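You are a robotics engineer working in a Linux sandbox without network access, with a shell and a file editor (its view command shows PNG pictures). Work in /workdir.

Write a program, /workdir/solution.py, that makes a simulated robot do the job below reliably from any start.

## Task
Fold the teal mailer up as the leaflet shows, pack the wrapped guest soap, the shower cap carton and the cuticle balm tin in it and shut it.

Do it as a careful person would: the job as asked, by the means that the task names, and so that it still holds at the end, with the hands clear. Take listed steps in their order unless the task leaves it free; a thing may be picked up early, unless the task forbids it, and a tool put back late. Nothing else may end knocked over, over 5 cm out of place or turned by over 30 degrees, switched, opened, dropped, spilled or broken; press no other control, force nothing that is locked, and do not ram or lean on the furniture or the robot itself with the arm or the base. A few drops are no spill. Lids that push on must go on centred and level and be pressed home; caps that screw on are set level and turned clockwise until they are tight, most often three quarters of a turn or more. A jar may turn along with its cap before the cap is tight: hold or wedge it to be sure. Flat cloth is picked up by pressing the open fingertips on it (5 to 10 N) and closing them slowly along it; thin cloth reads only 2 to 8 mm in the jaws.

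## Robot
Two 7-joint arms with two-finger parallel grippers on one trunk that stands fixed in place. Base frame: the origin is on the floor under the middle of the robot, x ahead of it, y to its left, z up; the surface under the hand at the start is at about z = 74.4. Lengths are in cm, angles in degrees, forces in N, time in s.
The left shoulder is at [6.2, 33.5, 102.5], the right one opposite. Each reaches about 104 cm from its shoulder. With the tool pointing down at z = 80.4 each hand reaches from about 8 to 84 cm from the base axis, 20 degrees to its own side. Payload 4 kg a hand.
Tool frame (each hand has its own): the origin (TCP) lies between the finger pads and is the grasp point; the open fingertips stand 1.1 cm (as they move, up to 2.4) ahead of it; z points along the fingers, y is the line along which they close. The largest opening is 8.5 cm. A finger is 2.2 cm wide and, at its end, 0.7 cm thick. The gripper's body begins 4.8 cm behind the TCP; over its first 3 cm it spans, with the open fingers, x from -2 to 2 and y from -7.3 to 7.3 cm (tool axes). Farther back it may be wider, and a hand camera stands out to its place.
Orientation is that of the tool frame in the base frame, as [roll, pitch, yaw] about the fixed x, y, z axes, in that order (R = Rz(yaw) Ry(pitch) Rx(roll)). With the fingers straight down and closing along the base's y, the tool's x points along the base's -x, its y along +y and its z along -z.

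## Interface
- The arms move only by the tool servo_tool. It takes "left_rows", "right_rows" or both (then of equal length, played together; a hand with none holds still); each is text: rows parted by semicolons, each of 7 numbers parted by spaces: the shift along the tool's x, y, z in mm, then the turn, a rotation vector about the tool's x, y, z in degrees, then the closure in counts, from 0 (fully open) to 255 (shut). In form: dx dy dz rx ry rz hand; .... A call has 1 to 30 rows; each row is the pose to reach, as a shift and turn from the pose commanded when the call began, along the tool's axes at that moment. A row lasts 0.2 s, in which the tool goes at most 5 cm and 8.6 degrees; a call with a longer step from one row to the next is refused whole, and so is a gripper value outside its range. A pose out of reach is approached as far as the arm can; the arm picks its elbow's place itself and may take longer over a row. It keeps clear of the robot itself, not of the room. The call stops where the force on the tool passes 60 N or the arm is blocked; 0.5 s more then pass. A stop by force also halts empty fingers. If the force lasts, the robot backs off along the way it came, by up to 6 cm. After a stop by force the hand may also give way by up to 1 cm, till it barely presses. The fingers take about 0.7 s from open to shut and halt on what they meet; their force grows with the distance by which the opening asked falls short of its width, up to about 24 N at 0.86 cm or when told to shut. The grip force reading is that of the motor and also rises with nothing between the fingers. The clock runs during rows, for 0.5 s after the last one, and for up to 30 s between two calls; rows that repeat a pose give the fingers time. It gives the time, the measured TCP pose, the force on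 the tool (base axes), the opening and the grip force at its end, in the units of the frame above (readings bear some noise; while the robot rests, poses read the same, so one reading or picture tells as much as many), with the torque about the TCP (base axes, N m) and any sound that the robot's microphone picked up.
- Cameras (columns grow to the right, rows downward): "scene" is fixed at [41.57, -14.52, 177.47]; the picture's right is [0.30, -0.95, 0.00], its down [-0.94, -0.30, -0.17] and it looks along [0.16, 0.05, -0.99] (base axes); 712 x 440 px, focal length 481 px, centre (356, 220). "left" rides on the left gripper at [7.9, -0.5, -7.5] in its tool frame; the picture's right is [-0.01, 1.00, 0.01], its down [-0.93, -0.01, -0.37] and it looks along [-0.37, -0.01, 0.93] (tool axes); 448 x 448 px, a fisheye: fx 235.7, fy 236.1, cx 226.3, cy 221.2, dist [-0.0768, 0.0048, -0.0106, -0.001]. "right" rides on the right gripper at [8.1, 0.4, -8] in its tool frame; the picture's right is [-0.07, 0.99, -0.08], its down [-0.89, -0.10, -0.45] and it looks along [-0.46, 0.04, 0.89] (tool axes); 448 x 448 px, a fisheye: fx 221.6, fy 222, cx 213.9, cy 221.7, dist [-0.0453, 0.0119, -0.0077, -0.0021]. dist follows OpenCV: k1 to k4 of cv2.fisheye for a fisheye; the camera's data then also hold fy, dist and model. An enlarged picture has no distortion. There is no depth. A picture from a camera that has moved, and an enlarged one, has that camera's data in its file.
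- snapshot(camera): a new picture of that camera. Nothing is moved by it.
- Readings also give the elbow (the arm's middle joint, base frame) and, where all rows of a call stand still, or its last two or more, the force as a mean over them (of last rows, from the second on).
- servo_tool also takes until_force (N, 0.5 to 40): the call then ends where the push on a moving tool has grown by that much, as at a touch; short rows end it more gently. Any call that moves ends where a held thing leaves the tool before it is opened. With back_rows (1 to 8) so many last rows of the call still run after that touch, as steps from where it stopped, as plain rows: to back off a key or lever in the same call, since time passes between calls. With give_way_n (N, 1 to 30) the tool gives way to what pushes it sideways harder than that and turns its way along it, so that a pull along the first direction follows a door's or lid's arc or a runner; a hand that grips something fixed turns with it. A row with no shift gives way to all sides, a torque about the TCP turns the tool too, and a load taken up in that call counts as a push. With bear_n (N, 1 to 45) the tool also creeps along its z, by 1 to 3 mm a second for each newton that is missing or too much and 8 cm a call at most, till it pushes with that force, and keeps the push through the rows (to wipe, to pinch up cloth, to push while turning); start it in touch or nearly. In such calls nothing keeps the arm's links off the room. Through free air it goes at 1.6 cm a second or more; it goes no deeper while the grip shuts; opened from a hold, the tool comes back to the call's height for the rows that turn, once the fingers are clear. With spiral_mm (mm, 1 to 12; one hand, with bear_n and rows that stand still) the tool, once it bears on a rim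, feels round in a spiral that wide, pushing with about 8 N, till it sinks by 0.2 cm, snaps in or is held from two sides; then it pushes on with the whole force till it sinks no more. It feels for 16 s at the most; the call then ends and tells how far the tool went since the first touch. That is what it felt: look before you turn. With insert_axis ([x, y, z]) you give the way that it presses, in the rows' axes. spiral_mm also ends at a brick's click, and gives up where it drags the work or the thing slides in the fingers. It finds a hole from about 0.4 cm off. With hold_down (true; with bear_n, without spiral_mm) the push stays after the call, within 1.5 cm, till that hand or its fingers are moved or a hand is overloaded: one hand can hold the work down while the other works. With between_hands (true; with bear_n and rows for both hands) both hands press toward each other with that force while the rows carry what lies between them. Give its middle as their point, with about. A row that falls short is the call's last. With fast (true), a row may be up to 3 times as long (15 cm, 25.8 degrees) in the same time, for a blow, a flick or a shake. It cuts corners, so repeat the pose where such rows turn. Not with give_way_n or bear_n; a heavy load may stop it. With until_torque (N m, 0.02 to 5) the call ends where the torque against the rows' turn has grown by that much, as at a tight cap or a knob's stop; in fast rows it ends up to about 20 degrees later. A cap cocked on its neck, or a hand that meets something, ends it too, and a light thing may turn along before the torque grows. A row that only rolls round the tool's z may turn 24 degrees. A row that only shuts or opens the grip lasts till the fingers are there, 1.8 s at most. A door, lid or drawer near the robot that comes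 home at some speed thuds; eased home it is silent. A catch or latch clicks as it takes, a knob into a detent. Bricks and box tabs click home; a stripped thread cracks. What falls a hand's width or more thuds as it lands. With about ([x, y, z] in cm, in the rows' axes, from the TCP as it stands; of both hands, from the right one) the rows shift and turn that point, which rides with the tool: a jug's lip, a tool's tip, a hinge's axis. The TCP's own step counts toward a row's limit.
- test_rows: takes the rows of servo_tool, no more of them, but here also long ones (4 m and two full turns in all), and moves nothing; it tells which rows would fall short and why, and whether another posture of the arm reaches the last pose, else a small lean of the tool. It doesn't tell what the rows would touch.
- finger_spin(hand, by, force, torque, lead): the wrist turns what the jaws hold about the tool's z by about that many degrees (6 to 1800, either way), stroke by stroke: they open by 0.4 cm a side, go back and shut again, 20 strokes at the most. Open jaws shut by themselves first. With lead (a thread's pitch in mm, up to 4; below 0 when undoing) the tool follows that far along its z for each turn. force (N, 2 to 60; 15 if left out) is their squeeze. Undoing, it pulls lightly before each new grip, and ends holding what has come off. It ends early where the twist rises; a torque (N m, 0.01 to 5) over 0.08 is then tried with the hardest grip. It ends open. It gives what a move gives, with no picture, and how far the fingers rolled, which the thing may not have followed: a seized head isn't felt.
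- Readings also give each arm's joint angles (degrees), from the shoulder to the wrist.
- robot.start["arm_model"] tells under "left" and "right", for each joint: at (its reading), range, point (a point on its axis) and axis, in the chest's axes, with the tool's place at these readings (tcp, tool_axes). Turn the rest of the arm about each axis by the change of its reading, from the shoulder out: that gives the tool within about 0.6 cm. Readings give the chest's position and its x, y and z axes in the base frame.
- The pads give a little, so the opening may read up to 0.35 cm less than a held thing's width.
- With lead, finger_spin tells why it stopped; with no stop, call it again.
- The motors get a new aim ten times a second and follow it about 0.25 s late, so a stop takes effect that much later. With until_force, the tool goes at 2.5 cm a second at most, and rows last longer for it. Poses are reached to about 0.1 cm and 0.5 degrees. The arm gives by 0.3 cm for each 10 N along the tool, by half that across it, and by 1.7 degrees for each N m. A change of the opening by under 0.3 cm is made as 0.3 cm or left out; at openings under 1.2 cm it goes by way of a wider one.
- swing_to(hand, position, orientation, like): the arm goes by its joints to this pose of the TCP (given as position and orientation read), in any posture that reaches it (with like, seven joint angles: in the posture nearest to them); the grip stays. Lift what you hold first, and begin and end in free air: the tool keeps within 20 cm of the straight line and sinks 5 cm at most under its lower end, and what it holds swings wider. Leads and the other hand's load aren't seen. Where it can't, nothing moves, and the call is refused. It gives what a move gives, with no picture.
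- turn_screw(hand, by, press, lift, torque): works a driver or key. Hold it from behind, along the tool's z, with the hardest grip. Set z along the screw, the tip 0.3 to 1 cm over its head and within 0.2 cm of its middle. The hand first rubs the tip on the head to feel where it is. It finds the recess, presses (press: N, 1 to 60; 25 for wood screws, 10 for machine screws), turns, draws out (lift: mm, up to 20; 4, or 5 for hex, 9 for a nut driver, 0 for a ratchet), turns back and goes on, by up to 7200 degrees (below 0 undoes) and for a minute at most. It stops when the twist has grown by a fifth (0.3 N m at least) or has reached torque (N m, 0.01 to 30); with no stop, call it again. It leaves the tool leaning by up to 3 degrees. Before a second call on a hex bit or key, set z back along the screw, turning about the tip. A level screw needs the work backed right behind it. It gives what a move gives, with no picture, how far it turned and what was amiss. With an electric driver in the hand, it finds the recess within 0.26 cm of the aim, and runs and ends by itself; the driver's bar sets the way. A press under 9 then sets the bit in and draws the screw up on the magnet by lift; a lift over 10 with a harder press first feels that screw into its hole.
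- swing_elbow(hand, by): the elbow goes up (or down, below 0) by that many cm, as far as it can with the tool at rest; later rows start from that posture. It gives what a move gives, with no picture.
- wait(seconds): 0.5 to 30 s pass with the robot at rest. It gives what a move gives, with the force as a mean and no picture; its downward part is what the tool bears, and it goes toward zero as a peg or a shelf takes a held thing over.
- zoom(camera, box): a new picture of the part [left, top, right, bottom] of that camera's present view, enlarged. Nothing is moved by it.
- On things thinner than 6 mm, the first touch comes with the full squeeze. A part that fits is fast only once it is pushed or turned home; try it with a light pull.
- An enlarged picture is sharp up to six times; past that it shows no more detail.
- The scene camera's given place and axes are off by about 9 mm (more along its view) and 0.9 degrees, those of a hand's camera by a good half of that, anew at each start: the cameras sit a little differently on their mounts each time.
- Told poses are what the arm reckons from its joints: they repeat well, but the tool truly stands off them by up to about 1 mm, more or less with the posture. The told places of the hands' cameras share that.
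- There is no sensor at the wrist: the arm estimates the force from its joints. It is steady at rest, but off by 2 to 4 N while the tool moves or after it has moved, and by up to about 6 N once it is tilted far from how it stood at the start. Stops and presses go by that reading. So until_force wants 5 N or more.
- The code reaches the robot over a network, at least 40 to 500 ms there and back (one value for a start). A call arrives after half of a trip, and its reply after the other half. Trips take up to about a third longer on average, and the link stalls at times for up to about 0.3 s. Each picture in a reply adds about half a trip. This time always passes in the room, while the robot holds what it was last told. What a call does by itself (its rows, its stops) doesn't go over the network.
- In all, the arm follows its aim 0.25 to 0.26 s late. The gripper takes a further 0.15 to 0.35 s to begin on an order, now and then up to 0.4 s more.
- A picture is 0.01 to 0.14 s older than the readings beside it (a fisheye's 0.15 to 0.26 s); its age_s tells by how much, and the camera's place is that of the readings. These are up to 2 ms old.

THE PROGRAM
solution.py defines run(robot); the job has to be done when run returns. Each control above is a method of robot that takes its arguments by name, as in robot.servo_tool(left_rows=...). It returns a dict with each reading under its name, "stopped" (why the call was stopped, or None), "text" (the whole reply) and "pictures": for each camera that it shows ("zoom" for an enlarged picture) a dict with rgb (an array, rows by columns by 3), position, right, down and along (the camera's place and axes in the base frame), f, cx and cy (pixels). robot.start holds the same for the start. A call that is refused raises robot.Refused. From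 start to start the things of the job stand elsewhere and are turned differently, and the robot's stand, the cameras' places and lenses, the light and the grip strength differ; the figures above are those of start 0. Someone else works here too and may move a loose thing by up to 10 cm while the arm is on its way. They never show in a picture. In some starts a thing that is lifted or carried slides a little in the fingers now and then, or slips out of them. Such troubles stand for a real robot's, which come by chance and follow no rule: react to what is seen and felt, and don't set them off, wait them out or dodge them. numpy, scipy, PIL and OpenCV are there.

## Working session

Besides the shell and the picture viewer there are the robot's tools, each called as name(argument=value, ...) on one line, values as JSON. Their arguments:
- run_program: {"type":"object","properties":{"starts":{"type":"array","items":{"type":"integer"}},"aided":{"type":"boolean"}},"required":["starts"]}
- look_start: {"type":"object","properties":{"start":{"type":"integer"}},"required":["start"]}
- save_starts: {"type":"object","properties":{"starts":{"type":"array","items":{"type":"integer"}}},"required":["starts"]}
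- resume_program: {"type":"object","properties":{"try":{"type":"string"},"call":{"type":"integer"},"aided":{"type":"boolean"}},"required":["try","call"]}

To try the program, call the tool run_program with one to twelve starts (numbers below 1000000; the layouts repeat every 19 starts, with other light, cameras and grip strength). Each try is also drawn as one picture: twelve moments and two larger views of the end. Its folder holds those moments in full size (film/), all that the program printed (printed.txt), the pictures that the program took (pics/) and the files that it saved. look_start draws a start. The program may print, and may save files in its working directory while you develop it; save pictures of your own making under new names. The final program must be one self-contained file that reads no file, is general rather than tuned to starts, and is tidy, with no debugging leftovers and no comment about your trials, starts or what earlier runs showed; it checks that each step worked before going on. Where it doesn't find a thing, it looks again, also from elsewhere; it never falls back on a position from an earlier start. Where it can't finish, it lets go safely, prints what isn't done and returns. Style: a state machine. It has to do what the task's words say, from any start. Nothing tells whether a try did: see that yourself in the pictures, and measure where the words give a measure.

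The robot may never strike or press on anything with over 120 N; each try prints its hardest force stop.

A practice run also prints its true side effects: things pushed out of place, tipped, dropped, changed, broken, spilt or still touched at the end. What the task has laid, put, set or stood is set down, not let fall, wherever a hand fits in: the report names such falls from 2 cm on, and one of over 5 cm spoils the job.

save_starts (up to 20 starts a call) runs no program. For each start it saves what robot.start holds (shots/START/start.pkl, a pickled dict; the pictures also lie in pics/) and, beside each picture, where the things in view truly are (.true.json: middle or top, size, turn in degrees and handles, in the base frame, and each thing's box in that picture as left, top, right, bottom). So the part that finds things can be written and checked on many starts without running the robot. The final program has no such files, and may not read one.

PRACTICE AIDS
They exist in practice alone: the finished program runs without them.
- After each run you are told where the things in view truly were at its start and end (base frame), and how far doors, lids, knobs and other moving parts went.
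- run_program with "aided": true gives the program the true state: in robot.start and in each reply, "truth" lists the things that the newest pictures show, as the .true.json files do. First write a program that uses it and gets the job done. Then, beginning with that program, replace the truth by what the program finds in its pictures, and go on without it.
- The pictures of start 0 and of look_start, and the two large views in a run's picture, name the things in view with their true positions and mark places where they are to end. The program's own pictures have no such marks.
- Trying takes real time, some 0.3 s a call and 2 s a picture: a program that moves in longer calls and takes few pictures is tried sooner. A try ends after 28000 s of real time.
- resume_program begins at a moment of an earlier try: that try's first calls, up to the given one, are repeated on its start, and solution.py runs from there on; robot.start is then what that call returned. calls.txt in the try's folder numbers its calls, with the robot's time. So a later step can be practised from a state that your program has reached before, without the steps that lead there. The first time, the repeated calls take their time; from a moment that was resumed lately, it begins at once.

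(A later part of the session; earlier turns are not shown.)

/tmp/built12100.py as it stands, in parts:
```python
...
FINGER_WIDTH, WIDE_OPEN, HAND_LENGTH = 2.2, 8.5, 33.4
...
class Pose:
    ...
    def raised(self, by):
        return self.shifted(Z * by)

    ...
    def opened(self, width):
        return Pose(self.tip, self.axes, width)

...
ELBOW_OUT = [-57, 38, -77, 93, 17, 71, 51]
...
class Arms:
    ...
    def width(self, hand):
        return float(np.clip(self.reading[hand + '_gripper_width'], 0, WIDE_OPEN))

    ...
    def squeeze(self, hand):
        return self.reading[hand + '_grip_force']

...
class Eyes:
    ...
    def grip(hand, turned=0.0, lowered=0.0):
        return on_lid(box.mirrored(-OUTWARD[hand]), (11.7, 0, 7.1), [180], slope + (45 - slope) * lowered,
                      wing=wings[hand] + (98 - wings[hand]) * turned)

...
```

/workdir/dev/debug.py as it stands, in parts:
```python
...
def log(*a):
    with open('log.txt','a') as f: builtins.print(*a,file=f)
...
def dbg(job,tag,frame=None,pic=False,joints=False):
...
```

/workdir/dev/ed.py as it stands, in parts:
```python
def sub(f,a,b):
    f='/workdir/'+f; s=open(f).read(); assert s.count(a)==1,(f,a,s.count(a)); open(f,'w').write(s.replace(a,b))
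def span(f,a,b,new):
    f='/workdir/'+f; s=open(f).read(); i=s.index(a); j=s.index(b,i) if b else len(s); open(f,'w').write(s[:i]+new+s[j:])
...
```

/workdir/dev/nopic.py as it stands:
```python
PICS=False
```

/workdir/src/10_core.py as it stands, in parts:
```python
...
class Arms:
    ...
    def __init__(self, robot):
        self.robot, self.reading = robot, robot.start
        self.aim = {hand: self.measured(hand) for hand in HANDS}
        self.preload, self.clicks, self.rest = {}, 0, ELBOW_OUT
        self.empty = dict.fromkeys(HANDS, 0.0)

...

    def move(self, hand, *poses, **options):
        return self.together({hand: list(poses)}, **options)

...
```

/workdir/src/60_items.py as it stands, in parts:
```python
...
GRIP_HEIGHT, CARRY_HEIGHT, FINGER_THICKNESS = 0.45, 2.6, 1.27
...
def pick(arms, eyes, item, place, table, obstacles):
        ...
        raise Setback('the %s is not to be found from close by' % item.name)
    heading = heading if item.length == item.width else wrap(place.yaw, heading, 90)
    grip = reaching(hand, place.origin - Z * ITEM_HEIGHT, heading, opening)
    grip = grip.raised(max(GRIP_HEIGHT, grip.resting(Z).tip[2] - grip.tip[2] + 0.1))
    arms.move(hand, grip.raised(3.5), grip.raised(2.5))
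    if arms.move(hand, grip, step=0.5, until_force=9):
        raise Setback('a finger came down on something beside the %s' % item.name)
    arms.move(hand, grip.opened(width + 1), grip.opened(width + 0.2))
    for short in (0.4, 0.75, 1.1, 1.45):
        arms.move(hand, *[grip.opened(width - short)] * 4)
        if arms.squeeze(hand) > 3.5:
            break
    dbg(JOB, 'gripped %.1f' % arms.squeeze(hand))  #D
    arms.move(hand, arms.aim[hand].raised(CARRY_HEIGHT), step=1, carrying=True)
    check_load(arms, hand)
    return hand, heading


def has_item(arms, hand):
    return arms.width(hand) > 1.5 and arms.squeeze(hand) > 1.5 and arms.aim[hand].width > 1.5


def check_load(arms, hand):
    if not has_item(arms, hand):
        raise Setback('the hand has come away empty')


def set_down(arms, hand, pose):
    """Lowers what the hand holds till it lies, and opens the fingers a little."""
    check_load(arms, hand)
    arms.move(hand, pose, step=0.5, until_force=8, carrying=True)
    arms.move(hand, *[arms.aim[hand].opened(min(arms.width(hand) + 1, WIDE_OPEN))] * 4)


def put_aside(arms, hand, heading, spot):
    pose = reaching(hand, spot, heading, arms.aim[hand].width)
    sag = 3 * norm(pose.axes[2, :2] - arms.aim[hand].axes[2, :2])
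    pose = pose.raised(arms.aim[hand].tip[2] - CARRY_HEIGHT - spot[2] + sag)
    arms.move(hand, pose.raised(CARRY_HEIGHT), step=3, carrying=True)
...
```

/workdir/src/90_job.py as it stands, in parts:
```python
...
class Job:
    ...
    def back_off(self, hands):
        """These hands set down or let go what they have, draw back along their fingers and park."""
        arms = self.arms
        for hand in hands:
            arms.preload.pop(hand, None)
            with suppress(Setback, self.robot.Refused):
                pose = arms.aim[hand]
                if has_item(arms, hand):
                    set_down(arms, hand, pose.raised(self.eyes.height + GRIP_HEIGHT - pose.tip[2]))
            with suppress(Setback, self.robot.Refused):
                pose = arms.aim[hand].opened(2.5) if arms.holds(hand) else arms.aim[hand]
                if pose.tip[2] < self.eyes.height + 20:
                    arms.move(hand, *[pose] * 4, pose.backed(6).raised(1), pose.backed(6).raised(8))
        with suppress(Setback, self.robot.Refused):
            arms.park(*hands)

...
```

View /workdir/dev/v.png

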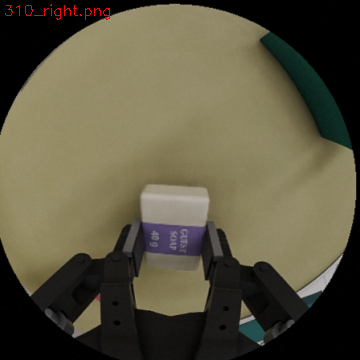

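```bash
cd /workdir && grep -H -i 'thud' runs/0[3-5]*/log.txt | cut -c1-120; echo; grep -h 'SETBACK.*\(slipped out\|empty\)' runs/0[3-5]*/log.txt | sed -E 's/\[[-0-9 ]{15,}\]//g' | cut -c1-190; cat dev/debug.py | head -60
```

```text
runs/058_start58/log.txt:  ! heard: thud

SETBACK what the hand held has slipped out #449 t=749 |l[-28.8 0.7 26.4] F[-1 1 -1] w0.00 |r[26. 1.2 3.1] F[ 2 1 -1] w3.44 |M[-0.1 -0. 0.1] -0 0 bw=89 fw=90 lwt=88 rbe=90 rfe=90 riw=92 rlw=1
SETBACK what the hand held has slipped out #225 t=410 |l[-29.1 -4.4 25.5] F[-4 -3 0] w3.47 |r[37.2 17.5 3.1] F[1 0 0] w3.84 |M[ 0. -0.1 0.2] 0 0 lbe=90 lfe=90 liw=92 llw=1 low=90 lwt=88 l=1 
SETBACK what the hand held has slipped out #271 t=484 |l[-29.1 -0.2 25.2] F[ 1 1 -1] w3.56 |r[35.8 -2. 3. ] F[ 1 -1 1] w3.80 |M[ 0. -0.2 0.2] 0 0 liw=92 llw=-1 low=90 lwt=89 l=-1 rbe=90 riw=
SETBACK what the hand held has slipped out #417 t=775 |l[-29.3 -0.1 26.4] F[ 0 0 -2] w8.50 |r[25.9 0.9 3.1] F[ 3 0 -1] w3.19 |M[ 0. -0.2 0.1] 0 0 bw=89 fw=90 llw=-1 lwt=88 l=-1 rbe=90 riw=92
SETBACK what the hand held has slipped out #488 t=890 |l[-26. 1. 3.1] F[-1 1 -3] w3.08 |r[28.7 -0. 26.4] F[ 1 0 -1] w8.47 |M[ 0. -0.1 0.1] 0 0 bw=89 fw=90 lbe=90 liw=92 llw=-1 low=90 lwt=88 
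SETBACK the hand has come away empty #274 t=570 |l[-9.7 28.5 3.4] F[-1 1 -1] w4.52 |r[29. -0.3 24.9] F[-1 -1 -1] w8.50 |M[ 0.1 -0.3 0.2] -0 0 bw=89 lbe=90 liw=92 llw=-1 low=90 lwt=88 l=-1 ro
SETBACK what the hand held has slipped out #348 t=686 |l[-28.7 0.1 24.9] F[-1 0 -1] w0.00 |r[14.7 -1.8 8. ] F[-1 -3 -1] w3.56 |M[ 0.1 -0.2 0.2] -0 0 bw=89 fw=90 liw=92 lwt=88 l=-1 rbe=90 riw
SETBACK what the hand held has slipped out #349 t=586 |l[-28.9 0.2 26.2] F[ 0 0 -1] w2.49 |r[18. -1.8 7.5] F[ 1 -1 -2] w3.25 |M[ 0.1 -0.1 0.1] -0 0 bw=89 fw=90 liw=93 lwt=87 l=-1 riw=92 rlw=
SETBACK what the hand held has slipped out #419 t=679 |l[-43.6 14. 3.2] F[ 1 1 -2] w3.13 |r[29.1 0. 26.3] F[-2 -3 -1] w8.50 |M[ 0. -0.1 0.1] -0 0 lbe=90 low=90 lwt=87 l=-1 riw=92 rlw=-1 row=
SETBACK what the hand held has slipped out #449 t=718 |l[-32.5 5.5 3.1] F[-1 1 0] w3.25 |r[29.1 -0.1 26.2] F[ 0 -3 -2] w8.50 |M[ 0.1 -0.1 0.1] -0 0 bw=89 lbe=90 liw=93 low=90 lwt=87 riw=92 r
SETBACK what the hand held has slipped out #483 t=886 |l[-29.2 0.1 24.6] F[2 0 0] w8.50 |r[ 6.5 -1. 8.1] F[-1 -2 1] w3.81 |M[-0.1 -0.2 0.1] -0 0 bw=89 fw=90 lwt=88 l=-1 rbe=90 rfe=90 riw=92 
SETBACK what the hand held has slipped out #348 t=661 |l[-29.1 0.5 24.6] F[1 1 0] w8.50 |r[34.8 -1.5 3.1] F[-2 -3 0] w3.81 |M[-0.1 -0.2 0.1] -1 0 fw=90 liw=92 llw=-1 low=90 lwt=88 l=-1 riw=9
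SETBACK what the hand held has slipped out #440 t=803 |l[-29.2 0.5 24.5] F[1 1 1] w8.50 |r[-2.5 -0.6 5.5] F[-2 -1 1] w3.20 |M[-0.1 -0.1 0.1] -1 0 bw=89 fw=90 liw=92 llw=-1 low=90 lwt=88 l=-1
SETBACK what the hand held has slipped out #357 t=627 |l[-26.2 23. 3.1] F[-1 0 -1] w3.48 |r[28.4 -0.1 25.1] F[ 0 1 -1] w8.50 |M[-0.1 -0.1 0.2] -0 0 bw=89 lbe=90 lfe=90 liw=92 llw=-1 low=90 l
SETBACK what the hand held has slipped out #386 t=664 |l[-26.2 11.2 3.1] F[ 0 -1 -1] w3.48 |r[28.5 -0. 25.1] F[1 0 0] w8.50 |M[-0.1 -0.1 0.2] -0 0 bw=89 lbe=90 liw=92 llw=-1 low=90 lwt=88 l=
SETBACK what the hand held has slipped out #45 t=63 |l[-23.7 36.4 3.1] F[0 1 0] w3.64 |r[ 7.5 -31.8 26.3] F[ 1 -1 1] w0.00 |M[-0.1 -0.2 0.1] -0 0
SETBACK what the hand held has slipped out #342 t=601 |l[-32.5 5. 3. ] F[0 0 0] w3.25 |r[28.8 -6. 24.5] F[-2 -1 2] w8.50 |M[ 0.2 -0.2 0.2] 0 0 bw=89 liw=92 llw=-1 low=90 lwt=88 l=-1 riw=93 r
SETBACK what the hand held has slipped out #288 t=516 |l[-28.5 -0.2 25.4] F[-2 0 0] w2.49 |r[ 46.4 -11.9 3.1] F[ 3 -2 -2] w3.81 |M[ 0.2 -0.2 0.2] -0 0 bw=89 fw=90 liw=92 low=90 lwt=88 l=-1 r
SETBACK what the hand held has slipped out #65 t=91 |l[13.9 22.5 25.9] F[0 0 2] w0.00 |r[-22.1 -19.6 3. ] F[0 0 0] w3.20 |M[-0.1 0. 0.1] -0 0
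SETBACK what the hand held has slipped out #42 t=76 |l[37.6 9.9 26.3] F[ 0 -1 -1] w0.00 |r[-28.5 8.4 3.2] F[ 2 -1 1] w5.74 |M[-0. -0.2 0.1] -0 0
SETBACK the hand has come away empty #310 t=649 |l[-34.9 25. 3. ] F[-2 2 -2] w3.55 |r[29. 0.3 25.7] F[-1 -1 1] w8.48 |M[-0.1 -0.1 0.1] 0 0 lbe=90 low=90 lwt=88 rfe=90 riw=93 rlw=-1 row=90 rw
SETBACK what the hand held has slipped out #337 t=591 |l[-28.7 -0.2 25.3] F[-2 0 -1] w2.49 |r[35. 0.7 3.1] F[ 1 0 -1] w3.24 |M[ 0.2 -0.3 0.1] -0 0 llw=-1 low=90 lwt=88 rbe=90 rfe=90 riw=91 r


import builtins, pickle, time
np.set_printoptions(precision=1,suppress=True,linewidth=200)
def log(*a):
    with open('log.txt','a') as f: builtins.print(*a,file=f)
TRUTH={}; FRESH=set(); DBG={}; SCENE=MOCK=JOB=None; PICS=True
def dbg_truth(r):
    for t in r.get('truth',[]):
        n=t['name'].replace('teal mailer ',''); TRUTH[n]=t; FRESH.add(n)
def dbg_reply(r):
    FRESH.clear(); dbg_truth(r)
    for l in r['text'].split('\n'):
        if not l.startswith(('left_','right_','t:','chest','left joint','right joint','stops so')): log('  !',l[:230])
def true_frame(z=None):
    m=TRUTH['teal mailer']
    return Frame([*m['centre'][:2],m['foot_top_z'][0] if z is None else z],m['yaw'])
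class Counted:
    def __init__(s,robot): s.r=robot; s.n=0; s.start=robot.start; s.Refused=robot.Refused; s.t=0
    def __getattr__(s,k):
        def f(**kw):
            s.n+=1; r=getattr(s.r,k)(**kw); dbg_truth(r); s.t=r.get('t',s.t); DBG['wide']=max(DBG.get('wide',0),-r.get('right_elbow',[0,0])[1]); return r
        return f
def dbg_begin(robot):
    global SCENE
    r=Counted(robot); dbg_truth(robot.start); DBG['t0']=time.time()
    SCENE=robot.start.get('pictures',{}).get('scene') or r.snapshot(camera='scene')['pictures']['scene']
    return r
def dbg(job,tag,frame=None,pic=False,joints=False):
    a=job.arms; F=frame or job.box or Frame((0,0,SURFACE),0)
    if pic and job.box and (PICS or 'SETBACK' in tag):
        c=SCENE
        d=job.box.point(0,2,4)-c['position']; k=c['f']/(d@c['along']); x,y=c['cx']+k*(d@c['right']),c['cy']+k*(d@c['down'])
        job.robot.zoom(camera='scene',box=[int(max(0,x-28*k)),int(max(0,y-22*k)),int(min(711,x+28*k)),int(min(439,y+22*k))])
    o='%s #%d t=%.0f'%(tag,job.robot.n,a.reading['t'])
    for h in HANDS: o+=' |%s%s F%s w%.2f'%(h[0],F.local(a.measured(h).tip),np.round(a.force(h)@F.axes).astype(int),a.width(h))+(str(np.round(a.reading[h+'_joint angles']).astype(int)) if joints else '')
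    m=TRUTH.get('teal mailer')
    if m: o+=' |M%s %.0f %s '%(F.local(m['centre']),wrap(m['yaw']-F.yaw),m['tilt'])+' '.join('%s=%.0f'%(''.join(x[0] for x in n.split()),t['now']) for n,t in sorted(TRUTH.items()) if 'now' in t and abs(t['now'])>.6 and n in FRESH)
    if tag in('set down','pushed','shut'): o+=' '.join(' %s%s %.0f'%(i.name[:3],F.local(TRUTH[i.name]['centre']),wrap(TRUTH[i.name]['yaw']-F.yaw-90,0,180)) for i in ITEMS if i.name in FRESH and norm(F.local(TRUTH[i.name]['centre']))<14)
    log(' '.join(o.split()))
def dbg_fit(job,views,box,shape,creases):
    m=TRUTH.get('teal mailer')
    o='fit #%d t=%.0f r=%.0f %s %.1f match %.2f'%(job.robot.n,job.robot.t,time.time()-DBG['t0'],box.origin,box.yaw,match(views,box,shape))+''.join(' %s=%.0f'%(c,shape[c]) for c in creases)
    if m: o+=' |M%s %.1f '%(box.local(m['centre']),wrap(m['yaw']-box.yaw))+' '.join('%s=%.0f'%(''.join(x[0] for x in n.split()),t['now']) for n,t in sorted(TRUTH.items()) if 'now' in t and abs(t['now'])>.6 and n in FRESH)
    log(' '.join(o.split()))
def dbg_item(item,found):
    t=TRUTH.get(item.name)
    log('  item',item.name[:7],'none %.2f'%DBG['score'] if found is None else '%s %.0f score %.2f'%(found.origin[:2],found.yaw,DBG['score'])+(' err %s %.0f'%((found.origin-t['centre'])[:2],wrap(found.yaw-t['yaw'],0,180)) if t else ''))
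def dbg_state(job,name):
    log('==',name,'#%d'%job.robot.n,'wide %.0f'%DBG.pop('wide',0))
    if not MOCK:
        fr=lambda f:f and (list(f.origin),f.yaw)
        d={k:v for k,v in vars(job).items() if k not in('robot','arms','eyes','box','table','packed','shifted','doubted','pushed','survey')}
        d.update(state=name,box=fr(job.box),table=fr(job.table),packed=[i.name for i in job.packed],height=job.eyes.height,mounts=job.eyes.mounts,empty=job.arms.empty,preload=job.arms.preload,aim={h:(p.tip,p.axes,p.width) for h,p in job.arms.aim.items()})
        DBG.setdefault('states',{})[job.robot.n]=pickle.dumps(d); pickle.dump(DBG['states'],open('states.pkl','wb'))
def restore(robot,blob,aims=True):
    global JOB
    robot=dbg_begin(robot); j=JOB=Job(robot); d=pickle.loads(blob); fr=lambda f:f and Frame(*f)
    j.eyes.height,j.eyes.mounts,j.arms.empty,j.arms.preload=(d.pop(k) for k in('height','mounts','empty','preload')); aim=d.pop('aim')
    if aims: j.arms.aim={h:Pose(*p) for h,p in aim.items()}
```

```bash
cd /workdir && ls runs/058_start58/pics | grep png | grep -A8 zoom | head -12; z=$(ls runs/058_start58/pics | grep png | grep -A4 zoom | head -5 | grep -v right | cut -c1-3 | tr '\n' '|' | sed 's/|$//'); dev/P 058_start58 "^($z)_"; grep -l 'come away empty' runs/0[3-5]*/log.txt
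```

```text
347_zoom.png
352_scene.png
353_left.png
354_right.png
357_right.png
361_scene.png
362_left.png
363_right.png
366_scene.png
runs/049_start16/log.txt
runs/058_start58/log.txt
```

View /workdir/dev/v.png

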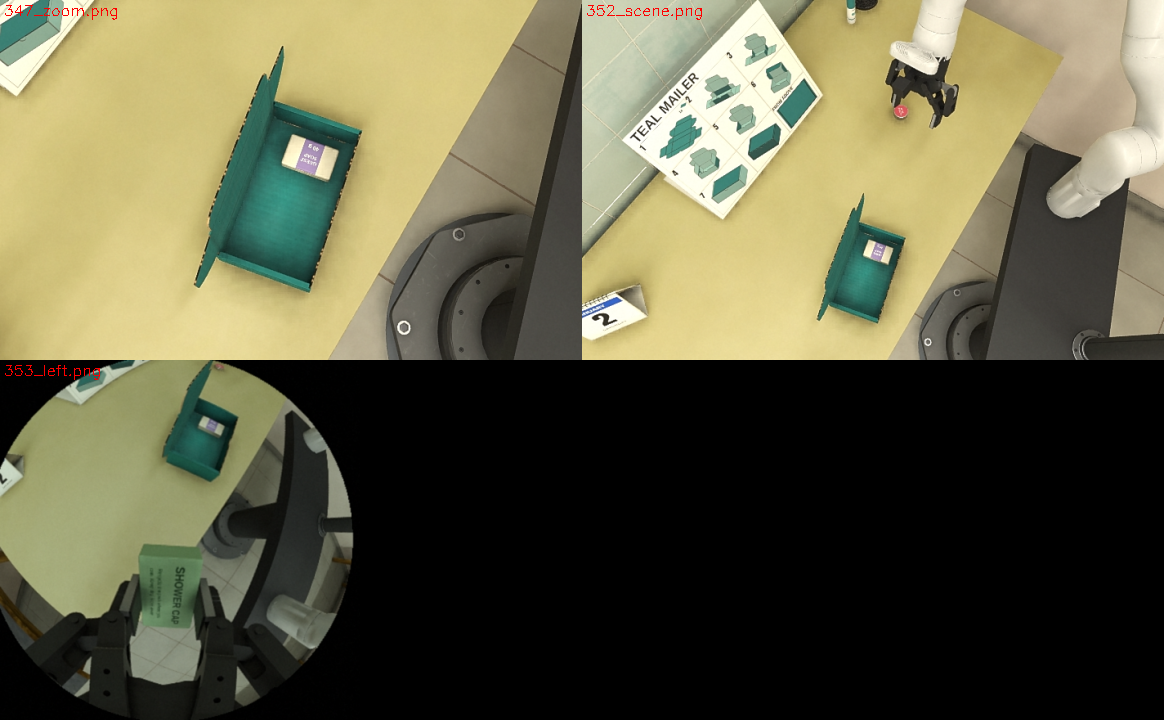

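```bash
cd /workdir/dev && cat ed.py && python3 - <<'E'
from ed import *
sub(C,"""        self.preload, self.clicks, self.rest = {}, 0, ELBOW_OUT
""","""        self.preload, self.loaded, self.clicks, self.rest = {}, set(), 0, ELBOW_OUT
""")
sub(C,"""    def move(self, hand, *poses, **options):
""","""    def held_open(self, hand):
        \"\"\"By how much something between the fingers keeps them from the opening asked.\"\"\"
        return self.width(hand) - self.aim[hand].width

    def move(self, hand, *poses, **options):
""")
sub(I,"""    for short in (0.4, 0.75, 1.1, 1.45):
        arms.move(hand, *[grip.opened(width - short)] * 4)
        if arms.squeeze(hand) > 3.5:
            break
    dbg(JOB, 'gripped %.1f' % arms.squeeze(hand))  #D
    arms.move(hand, arms.aim[hand].raised(CARRY_HEIGHT), step=1, carrying=True)
""","""    arms.loaded.add(hand)
    for short in (0.4, 0.75, 1.1, 1.45):
        arms.move(hand, *[grip.opened(width - short)] * 4)
        if arms.held_open(hand) > 0.17:
            break
    dbg(JOB, 'gripped %.1f %.2f %s' % (arms.squeeze(hand), arms.held_open(hand), item.name[:3]))  #D
    arms.move(hand, arms.aim[hand].raised(CARRY_HEIGHT), step=1, carrying=True)
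""")
span(I,"def has_item(","def check_load(","""def has_item(arms, hand):
    log('  load', hand, hand in arms.loaded, '%.2f %.1f' % (arms.held_open(hand), arms.squeeze(hand)))  #D
    return hand in arms.loaded and (arms.held_open(hand) > 0.1 or arms.squeeze(hand) > 5)


""")
sub(I,"""    \"\"\"Lowers what the hand holds till it lies, and opens the fingers a little.\"\"\"
    check_load(arms, hand)
    arms.move(hand, pose, step=0.5, until_force=8, carrying=True)
    arms.move(hand, *[arms.aim[hand].opened(min(arms.width(hand) + 1, WIDE_OPEN))] * 4)
""","""    \"\"\"Lowers what the hand holds till it lies, and opens the fingers a little.\"\"\"
    check_load(arms, hand)
    arms.move(hand, pose, step=0.5, until_force=8, carrying=True)
    release(arms, hand)


def release(arms, hand):
    arms.move(hand, *[arms.aim[hand].opened(min(arms.width(hand) + 1, WIDE_OPEN))] * 4)
    arms.loaded.discard(hand)
""")
sub(J,"""            with suppress(Setback, self.robot.Refused):
                pose = arms.aim[hand].opened(2.5) if""","""            with suppress(Setback, self.robot.Refused):
                if hand in arms.loaded:
                    release(arms, hand)
                pose = arms.aim[hand].opened(2.5) if""")
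E
cd /workdir && grep -n -A28 'def has_item' src/60_items.py; grep -n 'squeeze' src/*.py; dev/B nopic.py
```

```text
def sub(f,a,b):
    f='/workdir/'+f; s=open(f).read(); assert s.count(a)==1,(f,a,s.count(a)); open(f,'w').write(s.replace(a,b))
def span(f,a,b,new):
    f='/workdir/'+f; s=open(f).read(); i=s.index(a); j=s.index(b,i) if b else len(s); open(f,'w').write(s[:i]+new+s[j:])
C,V,S,W,I,L,J=('src/%s.py'%n for n in('10_core','30_vision','40_slide','50_walls','60_items','70_lid','90_job'))
77:def has_item(arms, hand):
78-    log('  load', hand, hand in arms.loaded, '%.2f %.1f' % (arms.held_open(hand), arms.squeeze(hand)))  #D
79-    return hand in arms.loaded and (arms.held_open(hand) > 0.1 or arms.squeeze(hand) > 5)
80-
81-
82-def check_load(arms, hand):
83-    if not has_item(arms, hand):
84-        raise Setback('the hand has come away empty')
85-
86-
87-def set_down(arms, hand, pose):
88-    """Lowers what the hand holds till it lies, and opens the fingers a little."""
89-    check_load(arms, hand)
90-    arms.move(hand, pose, step=0.5, until_force=8, carrying=True)
91-    release(arms, hand)
92-
93-
94-def release(arms, hand):
95-    arms.move(hand, *[arms.aim[hand].opened(min(arms.width(hand) + 1, WIDE_OPEN))] * 4)
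96-    arms.loaded.discard(hand)
97-
98-
99-def put_aside(arms, hand, heading, spot):
100-    pose = reaching(hand, spot, heading, arms.aim[hand].width)
101-    sag = 3 * norm(pose.axes[2, :2] - arms.aim[hand].axes[2, :2])
102-    pose = pose.raised(arms.aim[hand].tip[2] - CARRY_HEIGHT - spot[2] + sag)
103-    arms.move(hand, pose.raised(CARRY_HEIGHT), step=3, carrying=True)
104-    set_down(arms, hand, pose)
105-    arms.move(hand, arms.aim[hand].backed(8))
src/10_core.py:184:    def squeeze(self, hand):
src/50_walls.py:178:    """A squeeze brings the inner wall's tabs over their slots; the palm then pushes them home.
src/60_items.py:71:    dbg(JOB, 'gripped %.1f %.2f %s' % (arms.squeeze(hand), arms.held_open(hand), item.name[:3]))  #D
src/60_items.py:78:    log('  load', hand, hand in arms.loaded, '%.2f %.1f' % (arms.held_open(hand), arms.squeeze(hand)))  #D
src/60_items.py:79:    return hand in arms.loaded and (arms.held_open(hand) > 0.1 or arms.squeeze(hand) > 5)
```

```bash
cd /workdir && cat src/20_mailer.py src/30_vision.py
```

```text
# ---------------------------------------------------------------- the mailer
# Its frame: u to the right, v toward the lid, z up from the table, from the middle of its base.
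# A shape gives the angle of each crease, by the name of the panel that the crease carries.

CARD = 0.2


def rectangle(u0, u1, v0, v1):
    return [(u0, v0), (u1, v0), (u1, v1), (u0, v1)]


def cut_of_blank():
    """For each panel: the panel it hangs on, a point of the crease, the crease's axis, the outline."""
    panels = {
        'base': (None, (0, 0), X, rectangle(-9.58, 9.58, -5.6, 5.6)),
        'front': ('base', (0, -5.6), -X, rectangle(-9.33, 9.33, -11.4, -5.6)),
        'back': ('base', (0, 5.6), X, rectangle(-9.33, 9.33, 5.6, 11.39)),
        'lid': ('back', (0, 11.39), X, rectangle(-8.75, 8.75, 11.39, 22.36)),
        'tuck': ('lid', (0, 22.36), X, [(-8.3, 22.36), (8.3, 22.36), (8.3, 25.5), (7.7, 26.9),
                                        (6.3, 27.5), (-6.3, 27.5), (-7.7, 26.9), (-8.3, 25.5)])}
    ear = np.array([(9.33, 5.85), (14.3, 5.85), (14.7, 6.25), (14.7, 9.7), (12.1, 11.05), (9.33, 11.2)])
    wing = [(8.75, 11.68), (10.5, 12.2), (12.2, 13.76), (13.75, 16.1), (13.8, 20.05), (8.75, 21.85)]
    for side in HANDS:
        s = -OUTWARD[side]
        for name, parent, outline in (
                ('front ear', 'front', ear * (1, -1)), ('back ear', 'back', ear), ('wing', 'lid', wing),
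                ('outer', 'base', rectangle(9.58, 15.38, -5.6, 5.6)),
                ('top', side + ' outer', rectangle(15.38, 15.87, -5.3, 5.3)),
                ('inner', side + ' top', [(15.87, -5.3), (21.5, -5), (21.5, 5), (15.87, 5.3)])):
            panels[side + ' ' + name] = (parent, (s * outline[0][0], 0), -s * Y, np.array(outline) * (s, 1))
    return {name: (parent, vec(*crease, CARD / 2), axis, dotted(outline))
            for name, (parent, crease, axis, outline) in panels.items()}


def dotted(outline):
    corners = np.column_stack([outline, np.full(len(outline), CARD / 2)])
    return np.vstack([np.linspace(a, b, math.ceil(norm(b - a) / 1.2), endpoint=False)
                      for a, b in zip(corners, np.roll(corners, -1, 0))])


def on_side(side, **angles):
    return {side + ' ' + name.replace('_', ' '): angle for name, angle in angles.items()}


PANELS = cut_of_blank()
ROLLED = dict(front_ear=90, back_ear=90, outer=90, top=90, inner=90)
SPRUNG = dict(outer=50, top=52, inner=45)
OPEN_BOX = {'front': 90, 'back': 89, **on_side('left', **ROLLED), **on_side('right', **ROLLED)}
SHUT_BOX = {**OPEN_BOX, 'lid': 91, 'tuck': 89, 'left wing': 90, 'right wing': 90}


def outlines(box, shape):
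    """The dotted outline of every panel, in the base frame."""
    placed, result = {None: (box.axes, box.origin)}, []
    for name, (parent, crease, axis, dots) in PANELS.items():
        axes, origin = placed[parent]
        folded = axes @ rotation(axis * shape.get(name, 0))
        placed[name] = folded, origin + (axes - folded) @ crease
        result.append(dots @ folded.T + placed[name][1])
    return result


# -------------------------------------------------------------------- seeing

class View:
    """One picture with its camera, and which of its pixels show teal card, anything pale, the table or its sheen."""

    def __init__(self, camera, picture, height):
        self.camera, self.picture = camera, picture
        self.remount(np.zeros(6))
        red, green, blue = np.log(cv2.GaussianBlur(np.float32(picture['rgb']), (0, 0), 0.8) + 12).transpose(2, 0, 1)
        colour = np.dstack([red - green, blue - green, green])
        self.inside = np.float32(cv2.erode(np.uint8(green > 3), np.ones((3, 3))))
        glare, bluish = red > math.log(251 + 12), blue - red > 0.2
        self.colour = colour - self._table_colour(colour, height)
        red, blue, light = self.colour.transpose(2, 0, 1)
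        red[glare] = np.maximum(red[glare], 0)
        limit = np.clip(0.62 * np.median(np.append(red[red < -0.42], [-0.78] * 500)), -0.5, -0.34)
        self.teal = closed(np.uint8((red < limit) | (light < -0.5) & (red < -0.36)))
        self.pale = np.float32((light + np.maximum(red, 0) / 2 > -0.9) * (1 - self.teal * bluish))
        red, blue = cv2.blur(red, (3, 3)), cv2.blur(blue, (3, 3))
        shade = np.clip(blue, 0.8 * np.minimum(light, 0), 0)
        self.table = np.uint8((np.hypot(red, blue - shade) < 0.075) & (light > -0.7))
        self.sheen = np.uint8((np.hypot(red / 0.14, (blue - 0.08) / 0.24) < 1) & (light > -0.25))
        self.edge_distance = distance_inside(1 - self.teal) - distance_inside(self.teal)

    def _table_colour(self, colour, height):
        samples = self.sample(colour, grid(height, 1.5, (44, 72), (-45, 45))).reshape(-1, 3)
        samples = samples[(samples[:, 0] > -0.3) & (samples[:, 2] > 4.2)]
        if not len(samples):
            return np.median(colour, axis=(0, 1))
        alike = np.linalg.norm(samples[::5, None, :2] - samples[:, :2], axis=2) < 0.04
        warmth = np.exp(6 * (samples[::5, 0] - samples[::5, 1]))
        return np.median(samples[alike[np.argmax(alike.sum(1) * warmth)]], axis=0)

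    def remount(self, error):
        """Corrects the told place and axes by a shift and a turn in the camera's own axes."""
        told = np.column_stack([self.picture[axis] for axis in ('right', 'down', 'along')])
        self.position, self.axes = self.picture['position'] + told @ error[:3], told @ rotation(error[3:])

    def project(self, points):
        x, y, z = np.moveaxis((points - self.position) @ self.axes, -1, 0)
        if self.picture.get('model') == 'fisheye':
            radius = np.hypot(x, y) + 1e-9
            angle = np.arctan2(radius, z)
            scale = angle * np.polyval([*self.picture['dist'][::-1], 1], np.minimum(angle, 1.2) ** 2) / radius
        else:
            scale = 1 / np.maximum(z, 1)
        f, fy = self.picture['f'], self.picture.get('fy', self.picture['f'])
        return np.stack([self.picture['cx'] + f * scale * x, self.picture['cy'] + fy * scale * y], -1)

    def sample(self, image, points):
        """What the image holds at a two-dimensional array of points; zero outside the picture."""
        return cv2.remap(image, np.float32(self.project(points)), None, cv2.INTER_LINEAR)

    def pixel_size(self, point):
        return norm(point - self.position) / self.picture['f']

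    def off_edge(self, points):
        """How far outside the teal each point appears, in cm; below zero where it is inside."""
        pixels = np.moveaxis(self.project(points), -1, 0)[::-1]
        size = np.linalg.norm(points - self.position, axis=-1) / self.picture['f']
        return map_coordinates(self.edge_distance, pixels, output=float, order=1, cval=99) * size

    def drawn(self, polygons):
        mask = np.zeros_like(self.teal)
        for polygon in polygons:
            cv2.fillPoly(mask, [np.int32(self.project(polygon) * 8)], 1, shift=3)
        return closed(mask)

    def on_rim(self, polygons):
        """Which dots of these outlines lie on their common silhouette."""
        dots = np.vstack(polygons)[None]
        mask = closed(self.drawn(polygons), 2 * math.ceil(0.4 / self.pixel_size(dots[0, 0])) + 1)
        return ((self.sample(distance_inside(mask), dots) < 1.0) & (self.sample(self.inside, dots) > 0.9))[0]


def closed(mask, size=3):
    return cv2.morphologyEx(mask, cv2.MORPH_CLOSE, np.ones((size, size), np.uint8))


def distance_inside(mask):
    return np.maximum(cv2.distanceTransform(mask, cv2.DIST_L2, 5) - 0.5, 0)


def grid(height, pitch, xs=(15, 95), ys=(-75, 75)):
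    x, y = np.meshgrid(np.arange(*xs, pitch), np.arange(*ys, pitch), indexing='ij')
    return np.dstack([x, y, np.full_like(x, height)])


def rim_distances(views, box, shape):
    polygons = outlines(box, shape)
    return np.concatenate([view.off_edge(np.vstack(polygons)[view.on_rim(polygons)]) for view in views])


def match(views, box, shape):
    """The share of the mailer's silhouette that the pictures bear out."""
    distances = rim_distances(views, box, shape)
    return np.sum(np.abs(distances) < 0.4) / max(len(distances), 50)


def fit_mailer(views, box, shape, creases=(), free_height=False, mounts=None, widths=(0.8, 0.3, 0.15)):
    """Fits the mailer's place to the edges of the teal, and with it creases or the cameras' mounts."""
    cameras = list(mounts or ())
    spread = np.concatenate([MOUNT_SPREAD * (2 if camera == 'scene' else 1) for camera in cameras] + [[]])
    start = np.concatenate([box.origin, [box.yaw], [shape.get(name, 0) for name in creases], 0 * spread])
    spread = np.concatenate([[99, 99, 99 if free_height else 1e-3, 99], [15] * len(creases), spread])

    def unpack(values):
        values = start + values
        if cameras:
            mounts.update(zip(cameras, values[4 + len(creases):].reshape(-1, 6)))
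            for view in views:
                view.remount(mounts[view.camera])
        return Frame(values[:3], values[3]), {**shape, **dict(zip(creases, values[4:]))}

    def residuals(values, rims, width):
        dots = np.vstack(outlines(*unpack(values)))
        off = np.concatenate([view.off_edge(dots[rim]) for view, rim in zip(views, rims)])
        return np.concatenate([off / np.hypot(off, width), values / spread])

    values = np.zeros(len(start))
    for width in widths:
        polygons = outlines(*unpack(values))
        rims = [view.on_rim(polygons) for view in views]
        values = least_squares(residuals, values, args=(rims, width), ftol=1e-4, max_nfev=25).x
    fitted, shape = unpack(values)
    return Frame(fitted.origin if free_height else (*fitted.origin[:2], box.origin[2]), wrap(fitted.yaw)), shape


MOUNT_SPREAD = vec(0.3, 0.3, 0.4, 0.35, 0.35, 0.35)


def search_mailer(views, guess, shape, reach, turn, **options):
    """Tries places and turns all round the guess and refines the best of them."""
    shifts = grid(0, 2.0, (-reach, reach + 1), (-reach, reach + 1)).reshape(-1, 1, 3)
    trials = []
    for yaw in guess.yaw + np.arange(-turn, turn + 1, 10):
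        polygons = outlines(Frame(guess.origin, yaw), shape)
        dots = np.vstack(polygons)
        costs = np.hstack([np.minimum(np.abs(view.off_edge(dots[view.on_rim(polygons)][::3] + shifts)), 2.5)
                           for view in views]).mean(1)
        trials.append((costs.min(), Frame(guess.origin + shifts[costs.argmin(), 0], yaw)))
    trials.sort(key=lambda trial: trial[0])
    fits = [fit_mailer(views, box, shape, widths=(2, 0.8, 0.3), **options) for _, box in trials[:3]]
    return max(fits, key=lambda fit: match(views, *fit))


def likeliest_angle(views, box, shape, crease, angles):
    """The angle at which the mailer covers most teal and least table; the expected one if none stands out."""
    def merit(angle):
        polygons = outlines(box, {**shape, crease: angle})
        area = sum(np.sum(view.drawn(polygons) * (view.teal * 1.1 - view.table - 0.1)) * view.pixel_size(box.origin) ** 2
                   for view in views)
        return area - 0.04 * abs(angle - shape.get(crease, 0))

    return max(angles, key=merit)


def seen_as(views, kind, points):
    """Where any of the views shows that kind of surface."""
    return np.max([view.sample(np.float32(getattr(view, kind)), points) for view in views], axis=0)


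def find_table(views, height):
    """A frame on the table's near edge, straight ahead of the robot, with x into the table."""
    yaws, strength = range(-25, 26), []
    for yaw in yaws:
        strip = grid(height, 0.5, (16, 56), (-50, 50)) @ rotation(Z * yaw).T
        steps = []
        for view in views:
            colour = cv2.blur(view.sample(np.float32(view.colour), strip), (5, 3))
            top = cv2.blur(seen_as([view], 'table', strip) * (colour[..., 2] > -0.35), (1, 5))
            step = np.minimum(np.linalg.norm((colour[3:-2] - colour[:-5]) * (2, 2, 1), axis=2), 0.3)
            steps.append(step * top[5:] * seen_as([view], 'inside', strip)[:-5])
        strength.append(np.mean(steps, axis=(0, 2)))
    strength = np.array(strength)
    innermost = np.flatnonzero(strength.max(0) > 0.75 * strength.max())[-1]
    strength[:, :max(0, innermost - 3)] = 0
    yaw, place = np.unravel_index(strength.argmax(), strength.shape)
    DBG['edge'] = strength.max()  #D
    if strength.max() < 0.025:
        raise Setback("the table's edge is not in sight")
    return Frame(((16.75 + 0.5 * place) / cos(yaws[yaw]), 0, height), yaws[yaw])


def violet(red, blue):
    return np.minimum(blue + 1.5 * np.minimum(red + 0.1, 0), 2.5 * blue - 5 * red)


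def mint(red, _):
    return -1.2 * red


def pink(red, blue):
    return np.maximum(red, np.minimum(blue, 5 * red - 1.4 * blue))


Item = namedtuple('Item', 'name length width mark tint')
ITEM_HEIGHT = 1.7
ITEMS = (Item('wrapped guest soap', 6.6, 4.2, (2.5, 4.2), violet),
         Item('shower cap carton', 6.0, 3.6, (6.0, 3.6), mint),
         Item('cuticle balm tin', 4.0, 4.0, (3.2, 3.2), pink))
FAINT, PLAIN = 0.1, 0.15


class Sighting(Frame):
    """An item's middle and long direction, and how well its mark stood out."""

    def __init__(self, origin, yaw, score):
        super().__init__(origin, yaw)
        self.score = score


def find_item(views, item, points, pitch, likelihood=1, on_table=True):
    """Seeks an item's coloured mark on a grid of points. Gives the best sighting, or None."""
    size = math.ceil(6 / pitch)
    x, y = np.mgrid[-size:size + 1, -size:size + 1] * pitch

    def mean(image, where):
        return cv2.filter2D(image, -1, np.float32(where / where.sum()), borderType=cv2.BORDER_CONSTANT)

    best = (FAINT, None)
    for view in views:
        tint = item.tint(view.colour[..., 0], view.colour[..., 1])
        tint = view.sample(np.float32(np.maximum(tint, 0) * cv2.erode(view.pale, np.ones((3, 3)))), points)
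        ring = np.abs(np.hypot(x, y) - 5) < 1
        table, sheen, teal = (mean(seen_as([view], kind, points), ring) for kind in ('table', 'sheen', 'teal'))
        lies_free = np.where((table > 0.25) & (table + teal > 0.55) | (not on_table), 1, 0.85 * (sheen > 0.7))
        weight = likelihood * lies_free * np.clip(2.5 * mean(view.sample(view.pale, points), np.hypot(x, y) < 2.2) - 1.2, 0, 1)
        for angle in range(0, 180, 10) if item.length > item.width else [0]:
            along, across = x * cos(angle) + y * sin(angle), y * cos(angle) - x * sin(angle)
            a, b = np.abs(along) - item.mark[0] / 2, np.abs(across) - item.mark[1] / 2
            ends, sides = (a > 0) & (a < 1) & (b < 0), (b > 0) & (b < 1) & (a < 0)
            around = [mean(tint, strip & (way * sign > 0)) for strip, way in ((ends, along), (sides, across)) for sign in (1, -1)]
            score = (mean(tint, (a < 0) & (b < 0)) - (np.max(around, axis=0) + np.mean(around, axis=0)) / 2) * weight
            if score.max() > best[0]:
                best = score.max(), points.reshape(-1, 3)[score.argmax()], angle, tint
    DBG['score'] = best[0]  #D
    if best[1] is None:
        return None
    score, middle, angle, tint = best
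    slope = np.dot(np.dstack(np.gradient(cv2.GaussianBlur(tint, (0, 0), 0.3 / pitch))), (1, 1j))
    slope = slope[np.linalg.norm(points - middle, axis=2) < max(item.mark) / 2 + 0.7]
    edges = np.angle(np.sum(slope ** 4 / (np.abs(slope) ** 2 + 1e-9)), deg=True) / 4
    return Sighting(middle, wrap(edges, angle, 90), score)


class Eyes:
    """Takes pictures and corrects them by what is known of the cameras' mounts."""

    def __init__(self, robot):
        self.robot, self.height = robot, SURFACE
        self.mounts = {camera: np.zeros(6) for camera in ('scene', *HANDS)}

    def look(self, *cameras):
        self.robot.wait(seconds=0.5)
        views = [View(camera, self.robot.snapshot(camera=camera)['pictures'][camera], self.height) for camera in cameras]
        for view in views:
            view.remount(self.mounts[view.camera])
        return views
```

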